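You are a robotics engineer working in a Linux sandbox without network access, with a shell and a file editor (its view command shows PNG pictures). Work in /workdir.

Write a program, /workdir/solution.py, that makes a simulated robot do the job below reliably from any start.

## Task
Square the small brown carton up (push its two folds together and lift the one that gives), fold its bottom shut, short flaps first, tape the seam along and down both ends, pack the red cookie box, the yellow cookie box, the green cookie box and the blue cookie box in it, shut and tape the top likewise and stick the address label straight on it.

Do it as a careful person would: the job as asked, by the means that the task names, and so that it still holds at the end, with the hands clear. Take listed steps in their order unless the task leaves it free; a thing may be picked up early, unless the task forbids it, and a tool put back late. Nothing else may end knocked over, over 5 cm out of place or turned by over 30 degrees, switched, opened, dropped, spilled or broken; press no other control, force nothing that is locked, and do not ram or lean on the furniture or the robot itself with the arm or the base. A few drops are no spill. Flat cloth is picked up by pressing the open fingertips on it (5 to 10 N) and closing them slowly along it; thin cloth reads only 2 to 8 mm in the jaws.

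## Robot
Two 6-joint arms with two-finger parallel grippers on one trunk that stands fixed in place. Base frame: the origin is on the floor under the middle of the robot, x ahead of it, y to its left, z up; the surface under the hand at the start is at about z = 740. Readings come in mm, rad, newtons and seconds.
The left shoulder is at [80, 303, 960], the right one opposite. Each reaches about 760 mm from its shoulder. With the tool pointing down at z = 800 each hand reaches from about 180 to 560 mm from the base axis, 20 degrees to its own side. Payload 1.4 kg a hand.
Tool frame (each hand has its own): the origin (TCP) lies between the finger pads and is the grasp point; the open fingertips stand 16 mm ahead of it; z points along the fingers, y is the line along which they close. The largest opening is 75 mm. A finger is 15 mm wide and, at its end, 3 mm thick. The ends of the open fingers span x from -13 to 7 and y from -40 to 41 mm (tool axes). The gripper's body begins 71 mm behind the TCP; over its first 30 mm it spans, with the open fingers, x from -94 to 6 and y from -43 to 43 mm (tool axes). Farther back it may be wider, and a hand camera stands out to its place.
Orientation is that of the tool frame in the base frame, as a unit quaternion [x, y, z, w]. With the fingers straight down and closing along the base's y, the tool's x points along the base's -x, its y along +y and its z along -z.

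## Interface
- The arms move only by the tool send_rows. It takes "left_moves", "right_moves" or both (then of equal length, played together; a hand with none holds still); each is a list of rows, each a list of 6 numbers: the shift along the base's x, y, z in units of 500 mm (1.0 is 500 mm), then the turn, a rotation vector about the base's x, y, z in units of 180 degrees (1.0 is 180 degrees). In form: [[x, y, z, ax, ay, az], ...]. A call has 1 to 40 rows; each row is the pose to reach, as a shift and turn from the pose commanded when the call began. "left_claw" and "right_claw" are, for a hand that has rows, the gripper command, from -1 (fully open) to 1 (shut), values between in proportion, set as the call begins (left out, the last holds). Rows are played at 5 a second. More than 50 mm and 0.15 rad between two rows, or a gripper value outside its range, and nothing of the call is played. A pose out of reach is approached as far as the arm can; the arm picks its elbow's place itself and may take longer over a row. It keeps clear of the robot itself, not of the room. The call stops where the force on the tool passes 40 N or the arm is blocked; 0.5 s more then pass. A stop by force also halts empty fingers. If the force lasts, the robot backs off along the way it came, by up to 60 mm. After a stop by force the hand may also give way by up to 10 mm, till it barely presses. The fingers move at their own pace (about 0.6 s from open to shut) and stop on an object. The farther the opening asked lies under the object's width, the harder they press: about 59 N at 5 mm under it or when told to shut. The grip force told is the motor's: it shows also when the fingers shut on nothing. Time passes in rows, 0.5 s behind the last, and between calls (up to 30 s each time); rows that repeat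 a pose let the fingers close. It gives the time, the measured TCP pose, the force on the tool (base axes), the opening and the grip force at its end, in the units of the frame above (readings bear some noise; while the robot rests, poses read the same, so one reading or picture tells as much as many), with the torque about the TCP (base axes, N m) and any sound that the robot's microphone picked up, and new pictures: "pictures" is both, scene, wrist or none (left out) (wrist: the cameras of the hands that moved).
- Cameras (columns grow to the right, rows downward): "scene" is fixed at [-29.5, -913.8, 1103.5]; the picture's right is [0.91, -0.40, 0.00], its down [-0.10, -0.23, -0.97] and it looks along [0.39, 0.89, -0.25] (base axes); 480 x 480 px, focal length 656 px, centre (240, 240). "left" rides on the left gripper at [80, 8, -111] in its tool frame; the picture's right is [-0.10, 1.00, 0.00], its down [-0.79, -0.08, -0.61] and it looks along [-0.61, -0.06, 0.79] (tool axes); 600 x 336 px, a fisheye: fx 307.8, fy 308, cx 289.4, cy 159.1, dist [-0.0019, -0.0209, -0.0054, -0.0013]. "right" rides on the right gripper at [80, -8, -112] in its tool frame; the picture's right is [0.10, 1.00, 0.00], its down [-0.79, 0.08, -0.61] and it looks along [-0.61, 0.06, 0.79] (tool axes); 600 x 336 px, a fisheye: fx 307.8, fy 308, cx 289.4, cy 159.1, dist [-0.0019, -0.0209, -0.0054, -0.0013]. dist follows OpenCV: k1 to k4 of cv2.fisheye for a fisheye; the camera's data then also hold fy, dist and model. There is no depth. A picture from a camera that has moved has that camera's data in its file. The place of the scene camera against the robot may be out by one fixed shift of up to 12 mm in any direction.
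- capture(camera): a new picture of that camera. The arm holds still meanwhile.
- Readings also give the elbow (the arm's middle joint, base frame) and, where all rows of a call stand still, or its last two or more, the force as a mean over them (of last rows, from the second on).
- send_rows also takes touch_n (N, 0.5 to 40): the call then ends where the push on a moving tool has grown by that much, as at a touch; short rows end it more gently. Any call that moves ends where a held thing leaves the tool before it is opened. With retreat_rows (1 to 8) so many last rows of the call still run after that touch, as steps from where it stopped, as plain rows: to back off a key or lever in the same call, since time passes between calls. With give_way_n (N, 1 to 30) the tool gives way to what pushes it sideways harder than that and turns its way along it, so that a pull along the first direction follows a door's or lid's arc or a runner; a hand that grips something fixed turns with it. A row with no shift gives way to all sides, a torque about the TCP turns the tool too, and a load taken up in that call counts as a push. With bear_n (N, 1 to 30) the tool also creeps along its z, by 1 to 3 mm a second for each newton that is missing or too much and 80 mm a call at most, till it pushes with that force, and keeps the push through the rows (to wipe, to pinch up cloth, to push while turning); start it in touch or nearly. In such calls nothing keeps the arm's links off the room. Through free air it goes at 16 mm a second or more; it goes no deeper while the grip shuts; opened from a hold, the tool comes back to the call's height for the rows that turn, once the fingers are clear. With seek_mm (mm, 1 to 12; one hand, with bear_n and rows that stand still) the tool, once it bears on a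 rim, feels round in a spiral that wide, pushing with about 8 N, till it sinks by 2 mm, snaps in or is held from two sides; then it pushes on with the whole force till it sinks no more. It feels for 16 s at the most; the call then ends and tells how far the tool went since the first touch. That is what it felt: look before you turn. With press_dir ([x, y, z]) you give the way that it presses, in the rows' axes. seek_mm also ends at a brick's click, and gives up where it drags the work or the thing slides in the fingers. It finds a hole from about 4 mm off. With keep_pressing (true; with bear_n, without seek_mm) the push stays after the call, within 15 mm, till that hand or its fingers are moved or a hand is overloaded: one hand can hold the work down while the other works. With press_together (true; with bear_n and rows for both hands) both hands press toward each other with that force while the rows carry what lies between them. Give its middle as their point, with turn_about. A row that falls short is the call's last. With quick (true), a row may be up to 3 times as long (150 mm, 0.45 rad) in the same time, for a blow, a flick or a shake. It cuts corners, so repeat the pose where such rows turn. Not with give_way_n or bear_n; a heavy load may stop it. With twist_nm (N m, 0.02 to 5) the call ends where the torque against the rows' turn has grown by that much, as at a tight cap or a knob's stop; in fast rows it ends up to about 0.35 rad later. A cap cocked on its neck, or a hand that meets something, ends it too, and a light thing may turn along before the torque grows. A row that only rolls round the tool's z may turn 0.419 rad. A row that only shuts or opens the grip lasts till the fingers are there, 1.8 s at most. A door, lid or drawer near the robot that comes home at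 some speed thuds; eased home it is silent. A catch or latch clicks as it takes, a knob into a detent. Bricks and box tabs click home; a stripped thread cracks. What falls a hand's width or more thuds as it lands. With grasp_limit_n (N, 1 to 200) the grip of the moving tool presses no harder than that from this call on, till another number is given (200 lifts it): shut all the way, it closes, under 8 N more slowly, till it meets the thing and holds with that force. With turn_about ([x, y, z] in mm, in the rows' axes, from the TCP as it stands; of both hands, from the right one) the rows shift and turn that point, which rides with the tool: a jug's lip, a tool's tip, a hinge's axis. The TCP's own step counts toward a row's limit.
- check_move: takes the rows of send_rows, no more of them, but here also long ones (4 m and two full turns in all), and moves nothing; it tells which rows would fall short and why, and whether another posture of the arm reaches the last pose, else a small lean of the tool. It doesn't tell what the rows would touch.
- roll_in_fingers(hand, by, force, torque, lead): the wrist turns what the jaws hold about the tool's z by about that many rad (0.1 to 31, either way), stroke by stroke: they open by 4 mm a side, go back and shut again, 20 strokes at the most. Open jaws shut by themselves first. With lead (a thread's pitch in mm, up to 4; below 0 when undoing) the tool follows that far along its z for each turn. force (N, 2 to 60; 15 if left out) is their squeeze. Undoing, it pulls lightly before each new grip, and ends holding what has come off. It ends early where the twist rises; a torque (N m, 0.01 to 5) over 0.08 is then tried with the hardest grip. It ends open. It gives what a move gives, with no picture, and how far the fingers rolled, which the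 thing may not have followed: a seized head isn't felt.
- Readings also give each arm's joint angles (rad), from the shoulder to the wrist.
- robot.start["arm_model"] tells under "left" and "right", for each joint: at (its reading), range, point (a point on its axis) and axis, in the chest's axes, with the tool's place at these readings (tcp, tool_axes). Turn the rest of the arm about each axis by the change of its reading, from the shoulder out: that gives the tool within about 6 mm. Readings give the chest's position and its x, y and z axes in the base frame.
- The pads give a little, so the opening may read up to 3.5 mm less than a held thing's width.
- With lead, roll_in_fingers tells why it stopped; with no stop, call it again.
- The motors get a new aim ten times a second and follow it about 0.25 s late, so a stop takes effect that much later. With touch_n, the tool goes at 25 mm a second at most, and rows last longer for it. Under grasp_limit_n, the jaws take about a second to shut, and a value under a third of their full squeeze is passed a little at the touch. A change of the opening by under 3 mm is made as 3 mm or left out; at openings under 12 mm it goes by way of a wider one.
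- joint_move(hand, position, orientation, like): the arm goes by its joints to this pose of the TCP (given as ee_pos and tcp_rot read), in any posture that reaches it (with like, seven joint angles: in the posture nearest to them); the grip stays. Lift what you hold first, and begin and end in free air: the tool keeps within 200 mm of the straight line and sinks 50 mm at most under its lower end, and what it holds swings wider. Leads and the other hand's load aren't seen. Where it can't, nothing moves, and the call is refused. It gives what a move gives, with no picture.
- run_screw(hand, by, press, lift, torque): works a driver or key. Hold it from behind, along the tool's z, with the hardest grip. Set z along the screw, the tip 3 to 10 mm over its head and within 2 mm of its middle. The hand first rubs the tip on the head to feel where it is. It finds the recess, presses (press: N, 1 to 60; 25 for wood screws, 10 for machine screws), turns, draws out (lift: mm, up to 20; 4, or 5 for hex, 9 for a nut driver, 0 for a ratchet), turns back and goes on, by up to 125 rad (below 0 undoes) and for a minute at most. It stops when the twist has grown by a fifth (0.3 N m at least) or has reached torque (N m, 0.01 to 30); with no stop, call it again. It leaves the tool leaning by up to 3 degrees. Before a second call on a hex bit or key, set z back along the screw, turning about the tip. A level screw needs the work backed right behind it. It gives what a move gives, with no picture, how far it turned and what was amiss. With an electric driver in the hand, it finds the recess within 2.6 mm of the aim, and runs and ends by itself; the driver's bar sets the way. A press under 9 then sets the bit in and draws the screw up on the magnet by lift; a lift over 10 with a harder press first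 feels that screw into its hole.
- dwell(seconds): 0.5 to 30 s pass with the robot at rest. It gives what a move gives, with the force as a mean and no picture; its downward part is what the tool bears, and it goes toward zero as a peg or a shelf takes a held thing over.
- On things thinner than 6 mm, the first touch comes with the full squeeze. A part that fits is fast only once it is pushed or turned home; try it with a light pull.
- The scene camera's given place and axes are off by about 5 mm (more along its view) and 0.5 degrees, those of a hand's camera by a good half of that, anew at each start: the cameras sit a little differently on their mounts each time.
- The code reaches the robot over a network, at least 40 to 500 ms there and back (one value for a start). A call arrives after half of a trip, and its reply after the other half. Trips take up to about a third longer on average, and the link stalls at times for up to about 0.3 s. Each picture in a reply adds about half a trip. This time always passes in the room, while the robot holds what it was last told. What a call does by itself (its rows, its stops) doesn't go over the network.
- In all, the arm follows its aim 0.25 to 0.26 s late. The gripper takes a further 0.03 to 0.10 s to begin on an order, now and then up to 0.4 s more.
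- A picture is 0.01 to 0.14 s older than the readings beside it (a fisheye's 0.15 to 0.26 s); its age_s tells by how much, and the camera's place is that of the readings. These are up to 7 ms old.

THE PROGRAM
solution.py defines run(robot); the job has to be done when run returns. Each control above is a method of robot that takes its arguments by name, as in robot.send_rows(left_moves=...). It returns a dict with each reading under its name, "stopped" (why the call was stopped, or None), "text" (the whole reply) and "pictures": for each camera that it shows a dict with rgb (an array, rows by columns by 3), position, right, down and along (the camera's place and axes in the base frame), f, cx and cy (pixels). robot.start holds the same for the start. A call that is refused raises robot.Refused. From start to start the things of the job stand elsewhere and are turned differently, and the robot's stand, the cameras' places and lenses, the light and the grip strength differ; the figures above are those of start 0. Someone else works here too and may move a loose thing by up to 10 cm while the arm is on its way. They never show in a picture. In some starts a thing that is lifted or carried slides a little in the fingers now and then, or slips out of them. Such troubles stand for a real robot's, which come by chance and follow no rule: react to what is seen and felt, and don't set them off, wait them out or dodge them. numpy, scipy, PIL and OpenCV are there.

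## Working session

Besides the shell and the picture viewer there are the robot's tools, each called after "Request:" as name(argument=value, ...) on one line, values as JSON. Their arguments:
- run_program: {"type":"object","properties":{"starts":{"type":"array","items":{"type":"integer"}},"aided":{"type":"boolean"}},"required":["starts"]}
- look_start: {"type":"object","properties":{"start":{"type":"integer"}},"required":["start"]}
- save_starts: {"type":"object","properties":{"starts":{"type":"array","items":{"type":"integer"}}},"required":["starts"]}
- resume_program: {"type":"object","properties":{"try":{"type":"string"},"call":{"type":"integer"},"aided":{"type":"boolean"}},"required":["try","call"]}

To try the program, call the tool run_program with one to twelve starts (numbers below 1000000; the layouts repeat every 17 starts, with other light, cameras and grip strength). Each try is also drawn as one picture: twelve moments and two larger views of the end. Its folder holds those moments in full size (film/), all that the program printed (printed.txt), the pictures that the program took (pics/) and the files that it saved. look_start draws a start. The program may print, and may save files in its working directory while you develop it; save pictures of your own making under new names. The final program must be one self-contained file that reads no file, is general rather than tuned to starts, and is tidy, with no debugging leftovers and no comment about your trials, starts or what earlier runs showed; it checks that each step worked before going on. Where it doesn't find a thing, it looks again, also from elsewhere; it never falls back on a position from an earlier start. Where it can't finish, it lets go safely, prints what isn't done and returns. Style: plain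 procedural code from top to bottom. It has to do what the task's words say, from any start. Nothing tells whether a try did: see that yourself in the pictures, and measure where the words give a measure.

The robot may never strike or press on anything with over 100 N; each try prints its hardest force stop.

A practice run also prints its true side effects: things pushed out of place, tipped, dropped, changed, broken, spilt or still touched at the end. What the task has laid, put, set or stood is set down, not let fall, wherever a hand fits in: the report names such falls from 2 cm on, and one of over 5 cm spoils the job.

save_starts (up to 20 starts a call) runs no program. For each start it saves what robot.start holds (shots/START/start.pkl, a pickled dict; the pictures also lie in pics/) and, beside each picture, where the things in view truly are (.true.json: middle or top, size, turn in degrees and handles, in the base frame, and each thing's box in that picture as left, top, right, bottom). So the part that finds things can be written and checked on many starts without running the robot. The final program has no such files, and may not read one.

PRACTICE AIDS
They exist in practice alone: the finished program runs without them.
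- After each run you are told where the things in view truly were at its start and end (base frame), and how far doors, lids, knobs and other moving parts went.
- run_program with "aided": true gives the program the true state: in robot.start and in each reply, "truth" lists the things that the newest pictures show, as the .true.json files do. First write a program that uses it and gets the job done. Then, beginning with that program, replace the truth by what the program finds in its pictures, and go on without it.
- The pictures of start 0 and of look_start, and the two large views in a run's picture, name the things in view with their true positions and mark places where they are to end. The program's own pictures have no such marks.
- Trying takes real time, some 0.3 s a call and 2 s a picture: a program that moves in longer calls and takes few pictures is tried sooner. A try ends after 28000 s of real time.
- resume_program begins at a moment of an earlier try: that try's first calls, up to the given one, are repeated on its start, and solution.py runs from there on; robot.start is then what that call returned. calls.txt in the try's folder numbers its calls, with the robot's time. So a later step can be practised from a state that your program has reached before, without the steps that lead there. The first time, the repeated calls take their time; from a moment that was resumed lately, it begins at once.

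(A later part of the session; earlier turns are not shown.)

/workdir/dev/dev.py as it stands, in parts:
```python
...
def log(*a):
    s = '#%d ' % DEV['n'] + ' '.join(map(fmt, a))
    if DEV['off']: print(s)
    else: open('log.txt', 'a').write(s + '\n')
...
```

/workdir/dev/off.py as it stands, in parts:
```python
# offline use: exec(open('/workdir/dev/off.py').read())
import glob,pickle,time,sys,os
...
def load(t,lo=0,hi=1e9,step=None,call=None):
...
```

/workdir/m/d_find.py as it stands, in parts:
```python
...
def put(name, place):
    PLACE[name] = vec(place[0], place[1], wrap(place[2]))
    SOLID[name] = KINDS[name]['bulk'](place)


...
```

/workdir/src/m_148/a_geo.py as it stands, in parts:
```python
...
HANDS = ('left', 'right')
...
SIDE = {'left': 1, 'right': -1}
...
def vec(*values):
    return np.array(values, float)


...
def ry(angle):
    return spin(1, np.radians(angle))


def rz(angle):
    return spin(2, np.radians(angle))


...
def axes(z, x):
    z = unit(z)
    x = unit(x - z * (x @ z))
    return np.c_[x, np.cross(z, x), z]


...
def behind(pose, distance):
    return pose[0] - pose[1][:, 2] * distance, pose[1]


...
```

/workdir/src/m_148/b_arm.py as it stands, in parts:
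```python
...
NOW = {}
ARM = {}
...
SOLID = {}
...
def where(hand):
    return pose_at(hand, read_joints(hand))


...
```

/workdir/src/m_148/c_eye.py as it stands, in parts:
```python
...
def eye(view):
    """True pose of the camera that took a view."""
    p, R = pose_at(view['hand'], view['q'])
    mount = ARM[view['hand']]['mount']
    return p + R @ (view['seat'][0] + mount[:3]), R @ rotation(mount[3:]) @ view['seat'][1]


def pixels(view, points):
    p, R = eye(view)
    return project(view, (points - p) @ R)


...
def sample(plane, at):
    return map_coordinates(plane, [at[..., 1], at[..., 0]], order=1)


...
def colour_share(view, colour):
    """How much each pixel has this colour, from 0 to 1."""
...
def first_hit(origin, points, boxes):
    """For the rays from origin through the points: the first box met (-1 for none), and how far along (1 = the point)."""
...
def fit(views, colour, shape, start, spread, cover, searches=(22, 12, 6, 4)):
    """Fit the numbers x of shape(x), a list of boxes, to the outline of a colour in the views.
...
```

View /workdir/view/a.png

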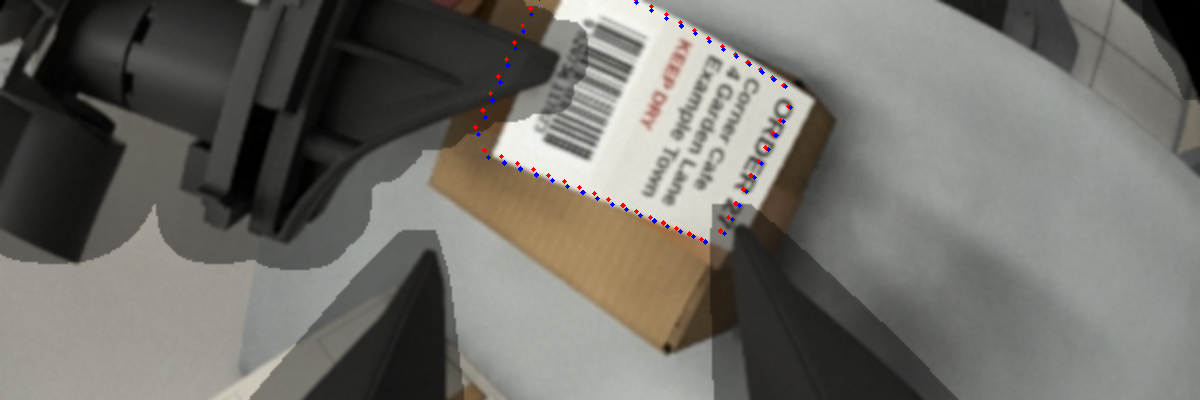

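```bash
cd /workdir && for d in runs/14[78]_*; do echo ${d:5} $(grep -h "hangs" $d/log.txt | cut -d' ' -f3-7,11) "|" $(grep -h "pressed" $d/log.txt | sed 's/np.float64//; s/array//' | cut -c13-110); done; cat dev/dev.py | sed -n 1,200p | grep -n "raw\|RAW" 
```

```text
147_start101 | l d[-5 4 -7] F[-2 1 0] w75 r d[1 1 -2] F[1 -1 3] w2 mid [414 -18 865] y-88 t90 th87 Bb-7 Lb100 Rb
147_start102 [0.9 -2.3 1.2 10.5] 0.53 y1.0 | l d[-3 1 -6] F[1 0 1] w75 r d[2 2 0] F[1 0 4] w2 mid [418 -18 868] y-88 t92 th87 Bb-4 Lb101 Rb102 l d[-4 2 -2] F[0 0 2] w75 r d[1 3 8] F[2 -1 3] w2 mid [416 -20 792] y-86 t90 th87 Ft-6 Lt95 Rt95 [0.3 2.1 -0.6] 1.00 [380. -21. 843.] y1.0 t0 (([411. , -22.5, 791. ]), (-88.87116520333936))
147_start105 | l d[-4 2 -6] F[1 -1 1] w75 r d[3 2 -2] F[0 0 4] w2 mid [415 -24 868] y-90 t92 th87 Bb-4 Lb100 Rb1 l d[-3 1 -2] F[-1 0 3] w74 r d[1 0 -1] F[0 -1 3] w2 mid [412 -22 792] y-86 t90 th87 Ft-6 Lt94 Rt9
147_start106 |
147_start110 [1.1 0.7 0.2 10.9] 0.45 y4.0 | l d[-4 2 -5] F[1 -2 1] w75 r d[2 0 -3] F[-1 0 3] w2 mid [414 -24 867] y-90 t91 th87 Bb-5 Lb98 Rb1 l d[-3 1 -4] F[-2 0 2] w75 r d[1 0 -1] F[0 -2 4] w2 mid [410 -21 792] y-86 t90 th87 Ft-6 Lt96 Rt9 [1. 5.3 0.3] 0.98 [376. -21. 843.] y4.0 t0 (([407.5, -22.5, 791. ]), (-86.33581567925928))
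147_start111 [1.4 -2.9 -0.2 10.5] 0.63 y2.0 | l d[-4 1 -5] F[1 -1 1] w75 r d[2 1 -2] F[0 1 3] w2 mid [408 -18 867] y-89 t91 th87 Bb-4 Lb98 Rb99 l d[-3 0 -1] F[0 0 2] w75 r d[2 2 -3] F[0 0 2] w2 mid [410 -19 791] y-87 t90 th87 Ft-5 Lt93 Rt93 [2.5 -0.4 0.2] 0.98 [375. -24. 843.] y3.0 t0 (([404.5, -22.5, 791. ]), (-87.4614554016012))
147_start112 [4.5 -0.6 1.2 9.6] 0.79 y4.0 | l d[-3 0 -5] F[2 0 1] w75 r d[2 1 -4] F[-2 1 2] w2 mid [413 -18 867] y-89 t91 th87 Bb-5 Lb100 Rb1 l d[-2 0 -1] F[0 0 2] w75 r d[1 0 -4] F[0 -1 2] w2 mid [414 -22 792] y-86 t90 th87 Ft-6 Lt94 Rt94 [1. -1.8 0. ] 0.98 [377. -25. 843.] y3.0 t0 (([408. , -24.5, 791. ]), (-86.6169942086694))
147_start113 [2.6 -1.7 0.8 9.9] 0.85 y3.0 | l d[-4 1 -3] F[-1 0 2] w75 r d[2 2 -3] F[0 0 3] w2 mid [409 -22 868] y-89 t92 th87 Bb-5 Lb97 Rb97 l d[-3 1 -1] F[1 0 1] w75 r d[0 1 -1] F[0 0 2] w2 mid [412 -24 791] y-86 t90 th87 Ft-6 Lt92 Rt92 [1.9 -0.1 -1. ] 1.00 [379. -24. 845.] y3.0 t0 (([409. , -22.5, 791. ]), (-86.6169942086694))
147_start114 [1. -3.4 0.1 10.8] 0.40 y2.0 | l d[-3 1 -6] F[1 -2 2] w75 r d[2 2 -1] F[-1 1 3] w2 mid [414 -22 866] y-89 t91 th87 Bb-5 Lb100 Rb l d[-3 1 -2] F[2 0 1] w75 r d[1 1 1] F[0 -1 3] w2 mid [412 -22 792] y-87 t90 th87 Ft-6 Lt96 Rt96 [1.6 6.2 -0.1] 0.63 [381. -18. 843.] y2.0 t0 (([412.5, -23.5, 791. ]), (-86.89833597013154))
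147_start115 [2.9 -1.4 0.5 10.2] 0.63 y2.0 | l d[-3 1 -6] F[2 0 2] w75 r d[1 2 -2] F[0 0 2] w2 mid [414 -20 867] y-88 t91 th87 Bb-5 Lb98 Rb99 l d[-3 0 -3] F[0 0 3] w75 r d[1 2 2] F[0 -1 3] w2 mid [412 -22 792] y-86 t90 th87 Ft-6 Lt93 Rt94 [-0. -2.9 -0.7] 0.98 [378. -24. 843.] y1.0 t0 (([410. , -21.5, 791. ]), (-87.17982752755152))
147_start116 [0. -4.7 -0.7 10.8] 0.44 y4.0 | l d[-4 2 -5] F[0 -1 1] w75 r d[2 2 -2] F[-1 1 2] w2 mid [414 -20 867] y-89 t91 th87 Bb-4 Lb97 Rb9 l d[-5 3 -3] F[-1 0 2] w75 r d[1 0 1] F[0 -1 2] w2 mid [412 -20 792] y-87 t90 th87 Ft-6 Lt93 Rt93 [-1.3 7.8 0.2] 1.00 [374. -12. 843.] y4.0 t0 (([408.5, -20.5, 791. ]), (-85.77400182204154))
147_start117 [0. -2.6 0.8 10.7] 0.53 y2.0 | l d[-4 2 -6] F[0 1 0] w75 r d[2 0 -3] F[-1 1 2] w2 mid [414 -24 867] y-90 t91 th87 Bb-5 Lb101 Rb1 l d[-8 11 -7] F[1 0 2] w75 r d[2 1 -1] F[1 -1 2] w2 t90 th88 Ft-6 Lt105 Rt93 [2.2 -0.6 -0.2] 0.92 [388. -21. 843.] y2.0 t0 (([416.5, -20.5, 791. ]), (-88.02506598911803))
148_start118 [1.2 0.5 1.1 10.6] 0.53 y4.0 | l d[-4 2 -4] F[0 0 2] w75 r d[3 1 -2] F[0 0 2] w2 mid [408 -20 867] y-89 t91 th87 Bb-5 Lb99 Rb101 l d[-4 1 -1] F[0 0 2] w75 r d[1 0 -3] F[1 -2 2] w2 mid [408 -22 792] y-85 t90 th87 Ft-6 Lt96 Rt95 [0.6 0.3 -0.9] 0.99 [375. -23. 843.] y3.0 t0 (([406., -23., 791.]), (-86.03534527714389))
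148_start119 [0.4 -1.1 0.3 10.6] 0.45 y0.0 | l d[-3 2 -7] F[0 -2 1] w75 r d[3 2 -1] F[1 -1 3] w2 mid [420 -16 867] y-89 t91 th87 Bb-5 Lb100 Rb l d[-3 1 -2] F[1 -2 4] w75 r d[-1 0 -3] F[0 0 1] w2 mid [412 -22 791] y-86 t90 th87 Ft-6 Lt93 Rt9 [1. 2.1 -0.2] 1.00 [376. -22. 843.] y0.0 t0 (([407. , -24.5, 791. ]), (-89.43552782469304))
148_start120 [1.6 -3.1 -0.3 10.4] 0.59 y0.0 | l d[-3 2 -4] F[0 -1 2] w75 r d[2 1 -3] F[0 0 2] w2 mid [413 -22 866] y-88 t91 th87 Bb-5 Lb99 Rb10 l d[-3 2 -1] F[0 0 2] w74 r d[1 0 -3] F[0 -1 2] w2 mid [412 -22 791] y-86 t90 th87 Ft-6 Lt95 Rt95 [3.4 1.1 0.2] 0.99 [381. -23. 843.] y1.0 t0 (([409.5, -23.5, 791. ]), (-88.58905917961727))
148_start122 [0.7 -3.5 -0.2 10.4] 0.67 y3.0 | l d[-3 2 -3] F[2 -1 2] w75 r d[2 2 -3] F[1 -1 3] w2 mid [414 -24 867] y-89 t91 th87 Bb-5 Lb97 Rb9 l d[-4 0 -2] F[1 0 2] w74 r d[1 1 -1] F[0 -1 3] w2 mid [410 -22 792] y-86 t90 th87 Ft-6 Lt93 Rt93 [1.6 0.8 -0.9] 1.00 [377. -23. 843.] y3.0 t0 (([408. , -22.5, 791. ]), (-86.05481377096244))
148_start123 [0.6 -0.6 1.8 10.8] 0.44 y3.0 | l d[-4 2 -6] F[-1 0 1] w75 r d[3 1 -4] F[-1 0 2] w2 mid [414 -26 867] y-89 t91 th87 Bb-5 Lb100 Rb l d[-4 0 -2] F[0 0 2] w75 r d[2 2 1] F[2 -2 4] w2 mid [410 -24 792] y-86 t90 th87 Ft-7 Lt94 Rt94 [2. 0.4 -0.6] 1.00 [381. -24. 843.] y1.0 t0 (([410. , -24.5, 791. ]), (-88.3070215623711))
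148_start124 [0.8 -2.3 0.4 10.7] 0.46 y2.0 | l d[-4 2 -2] F[-1 0 2] w75 r d[3 0 -2] F[-1 -1 3] w2 mid [411 -22 867] y-89 t91 th87 Bb-4 Lb97 Rb l d[-5 1 -1] F[0 0 2] w75 r d[0 1 -5] F[0 -1 2] w2 mid [412 -22 792] y-86 t90 th87 Ft-6 Lt95 Rt95 [-1. 1.4 -0.8] 1.00 [377. -23. 843.] y2.0 t0 (([408.5, -23.5, 791. ]), (-88.02506598911803))
148_start125 [2.8 -2.2 0.1 10.6] 0.49 y3.0 | l d[-4 1 -7] F[0 -1 2] w75 r d[1 2 -3] F[-2 0 2] w2 mid [412 -20 867] y-88 t91 th87 Bb-5 Lb102 Rb l d[-3 1 -2] F[-1 0 2] w75 r d[1 0 -1] F[-1 -1 1] w2 mid [412 -22 792] y-86 t90 th87 Ft-6 Lt97 Rt [1.6 2.7 -0.5] 0.94 [381. -21. 843.] y3.0 t0 (([410. , -22.5, 791. ]), (-87.17982752755152))
148_start126 [0.5 -0.6 1.2 11. ] 912.] | l d[-4 1 -3] F[1 0 1] w75 r d[2 2 -3] F[-1 0 2] w2 mid [412 -20 867] y-88 t91 th87 Bb-5 Lb97 Rb97 l d[-2 1 -2] F[0 0 3] w75 r d[1 1 -1] F[-2 0 1] w2 mid [409 -22 792] y-86 t90 th87 Ft-6 Lt94 Rt94 [-0.2 5.7 -0.6] 0.98 [374. -19. 843.] y3.0 t0 (([405. , -24.5, 791. ]), (-87.17982752755152))
148_start127 [1.6 -0.4 0.2 10.8] 0.42 y3.0 | l d[-4 2 -4] F[1 0 1] w75 r d[1 2 -3] F[-2 1 3] w2 mid [412 -24 868] y-88 t92 th87 Bb-4 Lb100 Rb1 l d[-8 7 -6] F[0 1 4] w75 r d[0 1 -1] F[-1 -2 2] w2 t90 th87 Ft-6 Lt101 Rt98 [0.5 3.2 -1. ] 0.95 [380. -14. 843.] y4.0 t0 (([411. , -15.5, 791. ]), (-86.05481377096244))
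148_start128 [0. -1.3 0.7 11. ] 907.] | l d[-4 1 -4] F[0 -1 2] w75 r d[2 1 -2] F[-1 0 3] w2 mid [410 -18 867] y-88 t91 th87 Bb-4 Lb98 Rb9 l d[-4 2 -1] F[0 0 2] w75 r d[2 1 0] F[-2 0 2] w2 mid [414 -24 791] y-86 t90 th87 Ft-5 Lt93 Rt93 [0.1 8.8 -0.8] 0.99 [378. -16. 843.] y4.0 t0 (([409.5, -24.5, 791. ]), (-86.33581567925928))
148_start129 [3.8 -0. 0.3 9.7] 0.77 y4.0 | l d[-2 3 -4] F[1 -1 1] w75 r d[3 2 -3] F[-1 0 3] w2 mid [414 -24 867] y-89 t91 th87 Bb-5 Lb98 Rb9 l d[-4 1 -1] F[1 -1 3] w75 r d[1 -1 -2] F[0 0 2] w2 mid [414 -22 792] y-86 t90 th87 Ft-6 Lt94 Rt9 [2.6 -3.1 0.1] 0.90 [379. -25. 843.] y4.0 t0 (([409., -23., 791.]), (-85.47117576306746))
148_start135 [1.1 -1.3 0.7 10.7] 0.49 y0.0 | l d[-3 2 -6] F[0 1 2] w75 r d[2 2 -3] F[0 0 2] w2 mid [410 -22 868] y-90 t92 th87 Bb-5 Lb102 Rb10 l d[-3 1 -1] F[0 -1 2] w75 r d[1 0 -3] F[1 -1 3] w2 mid [412 -20 792] y-86 t90 th87 Ft-6 Lt96 Rt9 [-0. 1. -0.5] 1.00 [378. -23. 843.] y1.0 t0 (([409.5, -24.5, 791. ]), (-89.1533259761385))
```

```bash
cd /workdir && tools/fin 149_start130 149_start131 149_start132 149_start134 149_start136 149_start137 && cp view/a.png view/b.png && tools/fin 149_start139 149_start140 149_start141 149_start142 149_start143; grep -c . runs/149_*/calls.txt; grep -h -v "s send_rows$\|s capture$\|check_move$" runs/149_*/calls.txt | head
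```

```text
runs/149_start130/calls.txt:678
runs/149_start131/calls.txt:577
runs/149_start132/calls.txt:575
runs/149_start133/calls.txt:635
runs/149_start134/calls.txt:552
runs/149_start136/calls.txt:549
runs/149_start137/calls.txt:549
runs/149_start139/calls.txt:563
runs/149_start140/calls.txt:608
runs/149_start141/calls.txt:562
runs/149_start142/calls.txt:589
runs/149_start143/calls.txt:536
```

View /workdir/view/b.png

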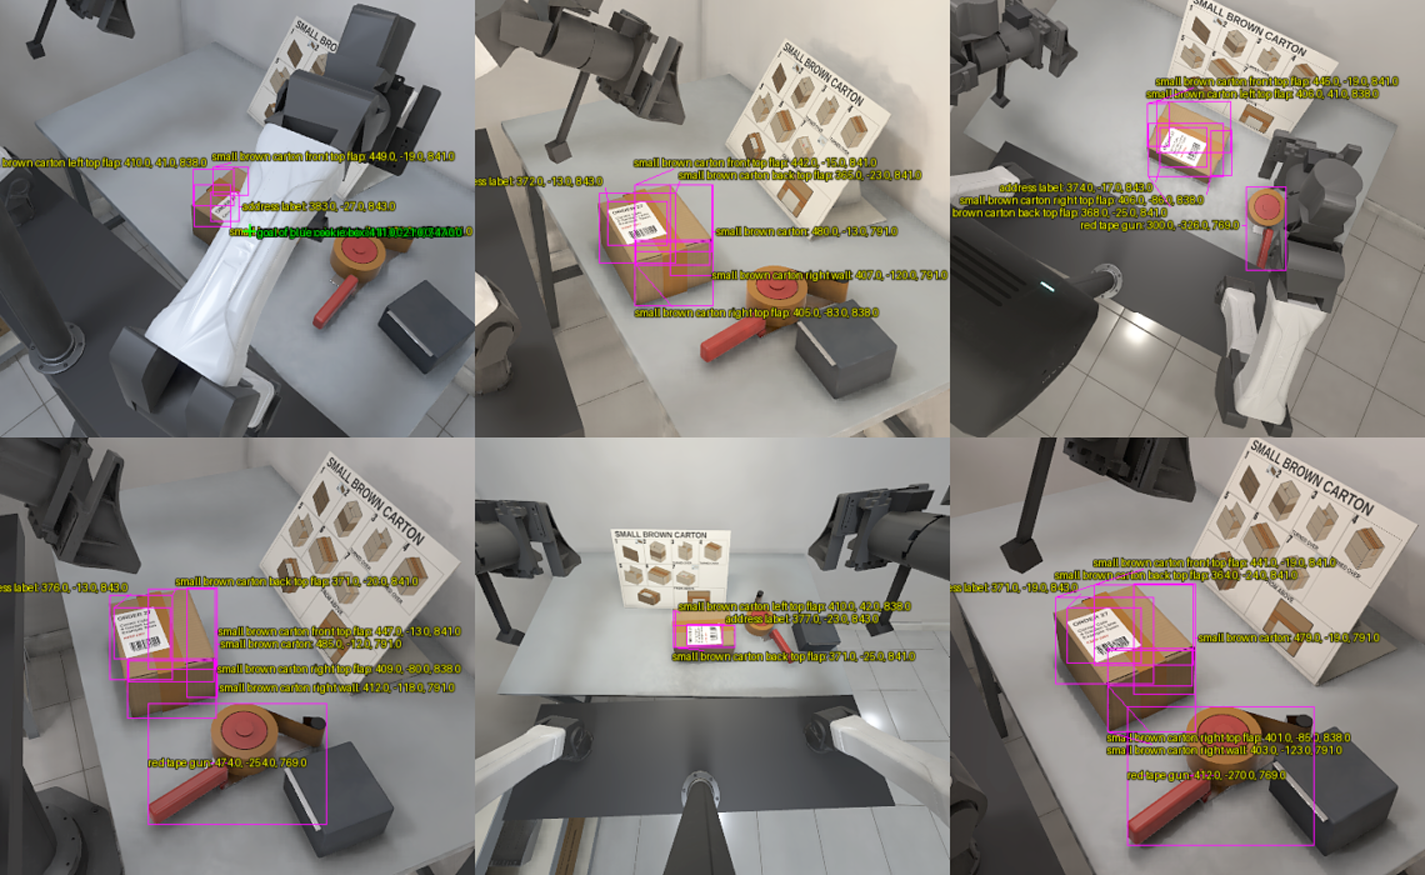

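View /workdir/view/a.png

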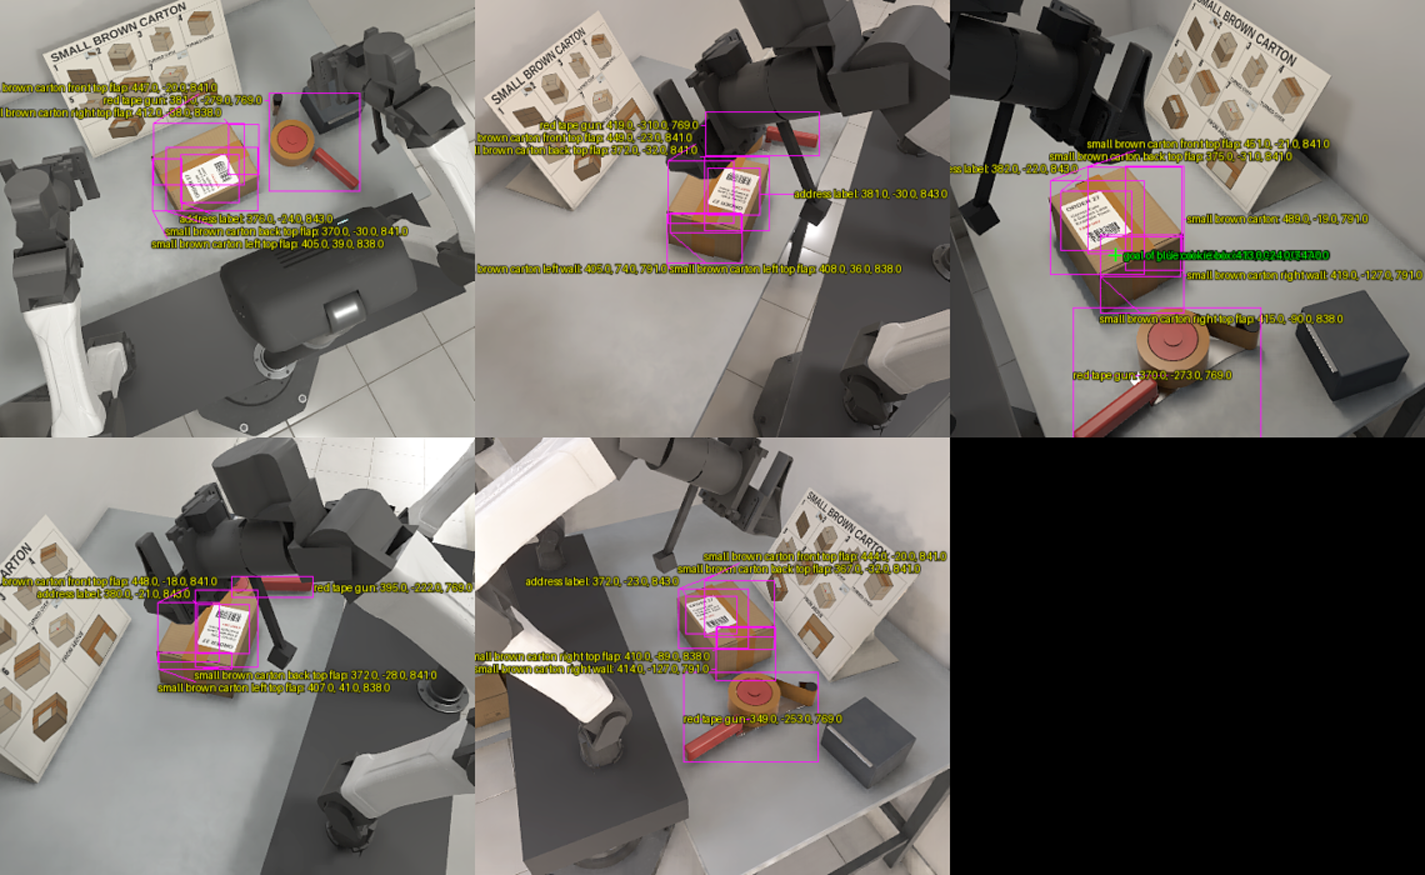

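```bash
cd /workdir && cat > /tmp/a.py <<'E'
exec(open('/workdir/dev/off.py').read())
hand='right'
def hanging(x):
    p, R = behind(where(hand), -16)
    R = R @ axes(X, -SIDE[hand] * Y).T @ rz(x[2]) @ ry(x[3])
    return [(p + R @ vec(42 + x[0], x[1], 0), R, vec(57, 38, .1))]
D=[]
for d in sorted(glob.glob('/workdir/runs/14[78]_*')):
    L=open(d+'/log.txt').read()
    m=re.search(r'#(\d+) hangs',L)
    if not m: continue
    n=int(m[1]); pr=[float(x) for x in re.search(r'pressed \[(.*?)\]',L[m.start():])[1].split()]
    w=load(d.split('/')[-1],n-4,n,step=14)[-1]
    D.append((d[-3:],w,dict(NOW,view=None,pictures=None),{h:dict(ARM[h]) for h in HANDS},dict(SOLID),pr))
cal,w,now,pl=pickle.load(open('/tmp/133.pkl','rb')); put('carton',pl)
D.append(('133',w,now,{h:dict(ARM[h],**cal[h]) for h in HANDS},dict(SOLID),[0,0,0]))
pickle.dump(D,open('/tmp/hang.pkl','wb'))
for name,w,now,arm,solid,pr in D:
    NOW.update(now); ARM.update(arm)
    x0,s0=fit([w],'grey',hanging,vec(0,0,0,11),vec(4,4,5,2),lambda x:[])
    x1,s1=fit([w],'grey',hanging,vec(4,0,0,11),vec(12,6,5,2),lambda x:[],(30,20,12,6))
    c,R,half=hanging(vec(4,0,0,11))[0]
    pts=np.array([c+R@vec(u,n,0) for u in range(-30,31,10) for n in range(-24,25,8)])
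    at=pixels(w,pts); k=(first_hit(eye(w)[0],pts,solid['carton'])[0]>=0)&(sample(w['open'],at)>.99)
    print(name,x0,'%.2f'%s0,'|',x1,'%.2f'%s1,'| want %.1f'%(x0[0]+pr[1]),'behind %d/%d grey %.2f'%(k.sum(),len(k),sample(colour_share(w,'grey'),at).mean()))
E
tools/o
```

```text
102 [ 0.9 -2.3  1.2 10.5] 0.53 | [ 1.3 -2.5  1.3 10.7] 0.65 | want 3.0 behind 49/49 grey 0.95
110 [ 1.1  0.7  0.2 10.9] 0.45 | [ 6.4  0.6  0.2 10.8] 0.50 | want 6.4 behind 46/49 grey 1.00
111 [ 1.4 -2.9 -0.2 10.5] 0.63 | [ 1.8 -3.3  0.1 10.1] 0.63 | want 1.0 behind 46/49 grey 0.96
112 [ 4.5 -0.6  1.2  9.6] 0.79 | [ 6.2 -0.6  1.1 10.4] 0.78 | want 2.7 behind 49/49 grey 1.00
113 [ 2.6 -1.7  0.8  9.9] 0.85 | [ 3.4 -2.   1.  10.3] 0.85 | want 2.5 behind 49/49 grey 0.93
114 [ 1.  -3.4  0.1 10.8] 0.40 | [ 8.4 -3.6  0.4 10.5] 0.49 | want 7.2 behind 48/49 grey 1.00
115 [ 2.9 -1.4  0.5 10.2] 0.63 | [ 4.2 -1.6  0.5 11. ] 0.65 | want 0.0 behind 49/49 grey 0.94
116 [ 0.  -4.7 -0.7 10.8] 0.44 | [12.7 -5.5 -0.   9.9] 0.55 | want 7.8 behind 49/49 grey 0.93
117 [ 0.  -2.6  0.8 10.7] 0.53 | [-0.2 -2.7  1.  10.7] 0.53 | want -0.6 behind 49/49 grey 1.00
118 [ 1.2  0.5  1.1 10.6] 0.53 | [ 2.9  0.6  1.  10.9] 0.51 | want 1.5 behind 47/49 grey 0.94
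119 [ 0.4 -1.1  0.3 10.6] 0.45 | [ 3.6 -1.2  0.4 10.4] 0.62 | want 2.5 behind 47/49 grey 0.95
120 [ 1.6 -3.1 -0.3 10.4] 0.59 | [ 1.8 -3.3 -0.  10.1] 0.75 | want 2.7 behind 47/49 grey 0.97
122 [ 0.7 -3.5 -0.2 10.4] 0.67 | [ 0.6 -3.8  0.1 10.3] 0.74 | want 1.5 behind 47/49 grey 0.94
123 [ 0.6 -0.6  1.8 10.8] 0.44 | [ 4.3 -0.7  1.8 10.9] 0.51 | want 1.0 behind 47/49 grey 0.97
124 [ 0.8 -2.3  0.4 10.7] 0.46 | [ 1.4 -2.5  0.8 10.2] 0.55 | want 2.2 behind 47/49 grey 0.96
125 [ 2.8 -2.2  0.1 10.6] 0.49 | [ 4.1 -2.4  0.4 10.3] 0.56 | want 5.5 behind 47/49 grey 1.00
126 [ 0.5 -0.6  1.2 11. ] 0.42 | [ 5.7 -0.6  1.3 10.7] 0.47 | want 6.2 behind 47/49 grey 1.00
127 [ 1.6 -0.4  0.2 10.8] 0.42 | [ 5.7 -0.5  0.3 10.4] 0.57 | want 4.8 behind 49/49 grey 1.00
128 [ 0.  -1.3  0.7 11. ] 0.39 | [ 8.6 -1.5  0.9 10.7] 0.53 | want 8.8 behind 47/49 grey 0.94
129 [ 3.8 -0.   0.3  9.7] 0.77 | [ 5.8 -0.1  0.2 10.6] 0.76 | want 0.7 behind 49/49 grey 1.00
135 [ 1.1 -1.3  0.7 10.7] 0.49 | [ 4.4 -1.6  0.9 10.5] 0.51 | want 2.1 behind 48/49 grey 0.96
133 [ 1.5 -1.7  0.9 10.7] 0.39 | [10.9 -1.9  1.2 10.2] 0.62 | want 1.5 behind 49/49 grey 0.96
```

Request:
save_starts(starts=[134])

```text
shots/134: start.pkl, pics/000_scene.true.json, pics/000_right.true.json, pics/000_left.true.json
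```

```bash
cd /workdir && ls runs/149_start134/pics | grep png | sed -n '30,40p' | tr '\n' ' '; ls runs/149_start134/pics | grep png | tail -12 | tr '\n' ' '; grep -n "def crossing_plans" -A42 m/i_tape.py; grep -n "def end_tape" -A50 m/i_tape.py; grep -v " ok " /tmp/sim149.txt | cut -c1-250; grep -c " ok " /tmp/sim149.txt
```

```text
072_right.png 075_right.png 077_right.png 080_right.png 086_left.png 096_left.png 100_right.png 109_left.png 119_left.png 122_left.png 145_right.png 551_left.png 553_left.png 562_right.png 565_right.png 572_left.png 574_left.png 578_left.png 589_right.png 591_right.png 595_right.png 597_right.png 605_right.png 265:def crossing_plans(path):
266-    """Skews of the gun and holds on the seam behind it, those that leave most room between the crossed arms first."""
267-    holds = np.random.default_rng(0).uniform((10, -45, -25, 20, -15), (70, 10, 5, 38, 0), (200, 5))
268-    holds = [tip(spot(PLACE['carton'], along, across, CARTON['rim'] + 4), ori(*angles)) for along, across, *angles in holds]
269-    holders = [(pose, 9) for pose in holds if min(slack('left', pose), slack('left', above(pose, 30))) > 3]
270-    plans = []
271-    for GUN['skew'] in range(-6, 11, 2):
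272-        poses = [goal['right'] for goal in taping_goals(path)]
273-        if min(slack('right', (pose[0] + 7 * Y, pose[1])) for pose in poses) < 2:
274-            continue
275-        right = np.array([sent_balls('right', pose) for pose in poses])
276-        right[:, 5:10, 3] += 20
277-        for holder in holders:
278-            gap = ball_gap(sent_balls('left', leaning('left', *holder)), right).min()
279-            plans.append((min(gap, 20 + gap / 5) - 1.5 * abs(GUN['skew']), GUN['skew'], holder))
280-    GUN['skew'] = 0
281-    log('plans', [(round(p[0]), p[1]) for p in sorted(plans, key=lambda plan: -plan[0])[:30:6]])  #D
282-    return [plan[1:] for plan in sorted(plans, key=lambda plan: -plan[0])[:30:3]]
283-
284-
285-def end_tape():
286-    """Roll over the left edge and down that wall, with the left hand on the tape behind the gun, and cut.
287-
288-    Gives False if the tape tore on the way.
289-    """
290-    def roll_on(*path, hold):
291-        for GUN['lead'], press, leeway in ((GUN['lead'], holder[1], 0), (checked_lead, holder[1], 15), (checked_lead, 5, 15)):
292-            with suppress(Halted):
293-                return roll(*path, holder=(holder[0], press), hold=hold, leeway=leeway)
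294-
295-    down = [(114.5, -16, 30, -4, 0), (114.5, -35, 29, -4, 0)]
296-    cuts = [(114.5, -54, lift, -4, 0) for lift in (28, 40, 46, 51, 56)]
297-    away = [(114.5, -54, 46, 0, 0), (130, -54, 42, 0, 0)]
298-    roll((99, 11.5, 42, 0, 1.5), (110, 8, 43, 0, .5), (118, -3, 42, 0, 0), (118, -16, 39, 0, 0))
299-    plans = crossing_plans(down + cuts + away)
300-    for room, GUN['skew'], holder in [(room, *plan) for room in (12, 3) for plan in plans]:
301-        roll((118, -16, 30, 0, 0))
302-        if route('left', joints('left', aim('left')), joints('left', above(holder[0], 30)), opening('left'), room):
303-            travel('left', above(holder[0], 30))
304-            goals, checked_lead = taping_goals(down + cuts + away, holder), GUN['lead']
305-            if allowed(*goals, {**goals[-1], 'left': above(holder[0], 40)}):
306-                break
307-    else:
285:def end_tape():
286-    """Roll over the left edge and down that wall, with the left hand on the tape behind the gun, and cut.
287-
288-    Gives False if the tape tore on the way.
289-    """
290-    def roll_on(*path, hold):
291-        for GUN['lead'], press, leeway in ((GUN['lead'], holder[1], 0), (checked_lead, holder[1], 15), (checked_lead, 5, 15)):
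292-            with suppress(Halted):
293-                return roll(*path, holder=(holder[0], press), hold=hold, leeway=leeway)
294-
295-    down = [(114.5, -16, 30, -4, 0), (114.5, -35, 29, -4, 0)]
296-    cuts = [(114.5, -54, lift, -4, 0) for lift in (28, 40, 46, 51, 56)]
297-    away = [(114.5, -54, 46, 0, 0), (130, -54, 42, 0, 0)]
298-    roll((99, 11.5, 42, 0, 1.5), (110, 8, 43, 0, .5), (118, -3, 42, 0, 0), (118, -16, 39, 0, 0))
299-    plans = crossing_plans(down + cuts + away)
300-    for room, GUN['skew'], holder in [(room, *plan) for room in (12, 3) for plan in plans]:
301-        roll((118, -16, 30, 0, 0))
302-        if route('left', joints('left', aim('left')), joints('left', above(holder[0], 30)), opening('left'), room):
303-            travel('left', above(holder[0], 30))
304-            goals, checked_lead = taping_goals(down + cuts + away, holder), GUN['lead']
305-            if allowed(*goals, {**goals[-1], 'left': above(holder[0], 40)}):
306-                break
307-    else:
308-        raise RuntimeError('the left hand cannot steady the carton behind the gun')
309-    go('left', leaning('left', *holder), step=10, pace=12, hold=1)
310-    for point in down:
311-        roll_on(point, hold=2)
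312-    whole = unrolled()
313-    for point in cuts:
314-        if 'snap' not in NOW['sounds']:
315-            roll_on(point, hold=3)
316-    roll_on(*away, hold=1)
317-    go('left', holder[0], above(holder[0], 40))
318-    make_way('left', 12)
319-    if 'snap' not in heard():
320-        raise RuntimeError('the tape was not cut')
321-    move(*taping_goals([(131, 34, 58, 0, 0)]), step=25)
322-    GUN['skew'] = 0
323-    roll((-130, 55, 60, 0, 0), step=25, hold=0)
324-    return whole
325-
326-
327-def tape_shows():
328-    """The tape is much more colourful than the card beside it."""
329-    place, view = sight_carton('left'), NOW['view']
330-    lines = [pixels(view, np.array([spot(place, u, s * n, CARTON['rim'] + 3) for u in range(-85, 86, 10) for s in (1, -1)]))
331-             for n in (10, 50)]
332-    seam, card = (np.average(sample(view['saturation'], at), weights=sample(view['open'], at) + 1e-9) for at in lines)
333-    log('tape', seam, card)  #D
334-    make_way('left')
335-    return seam > 1.25 * card
0.20 FAIL 6 a pose lies out of the right arm's reach ['roll_tape', 'end_tape'] n142 8s | REACH right [449.2 198.2 1075. ] [66.9 78.9 14.1 -20.7 162.6 -66.8]
0.24 FAIL 5 the tape gun could not be taken [] n173 80s | 
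3.16 FAIL 5 the tape gun could not be taken [] n180 66s | 
3.20 FAIL 15 the tape gun could not be put back [] n404 49s | roll_tape l J4=-1; leave_flap r J6=-5; look_from* r J6=-3
7.16 FAIL 9 the red is out of reach ['rearrange', 'draw_cookie'] n211 28s | turn_over r gun=-2; turn_over r gun=-3
11.24 FAIL 12 a pose lies out of the right arm's reach ['roll_tape', 'end_tape'] n320 17s | REACH right [431.1 220.8 969. ] [69.5 85.2 16.9 -14.5 164.5 -56.1]
154
```

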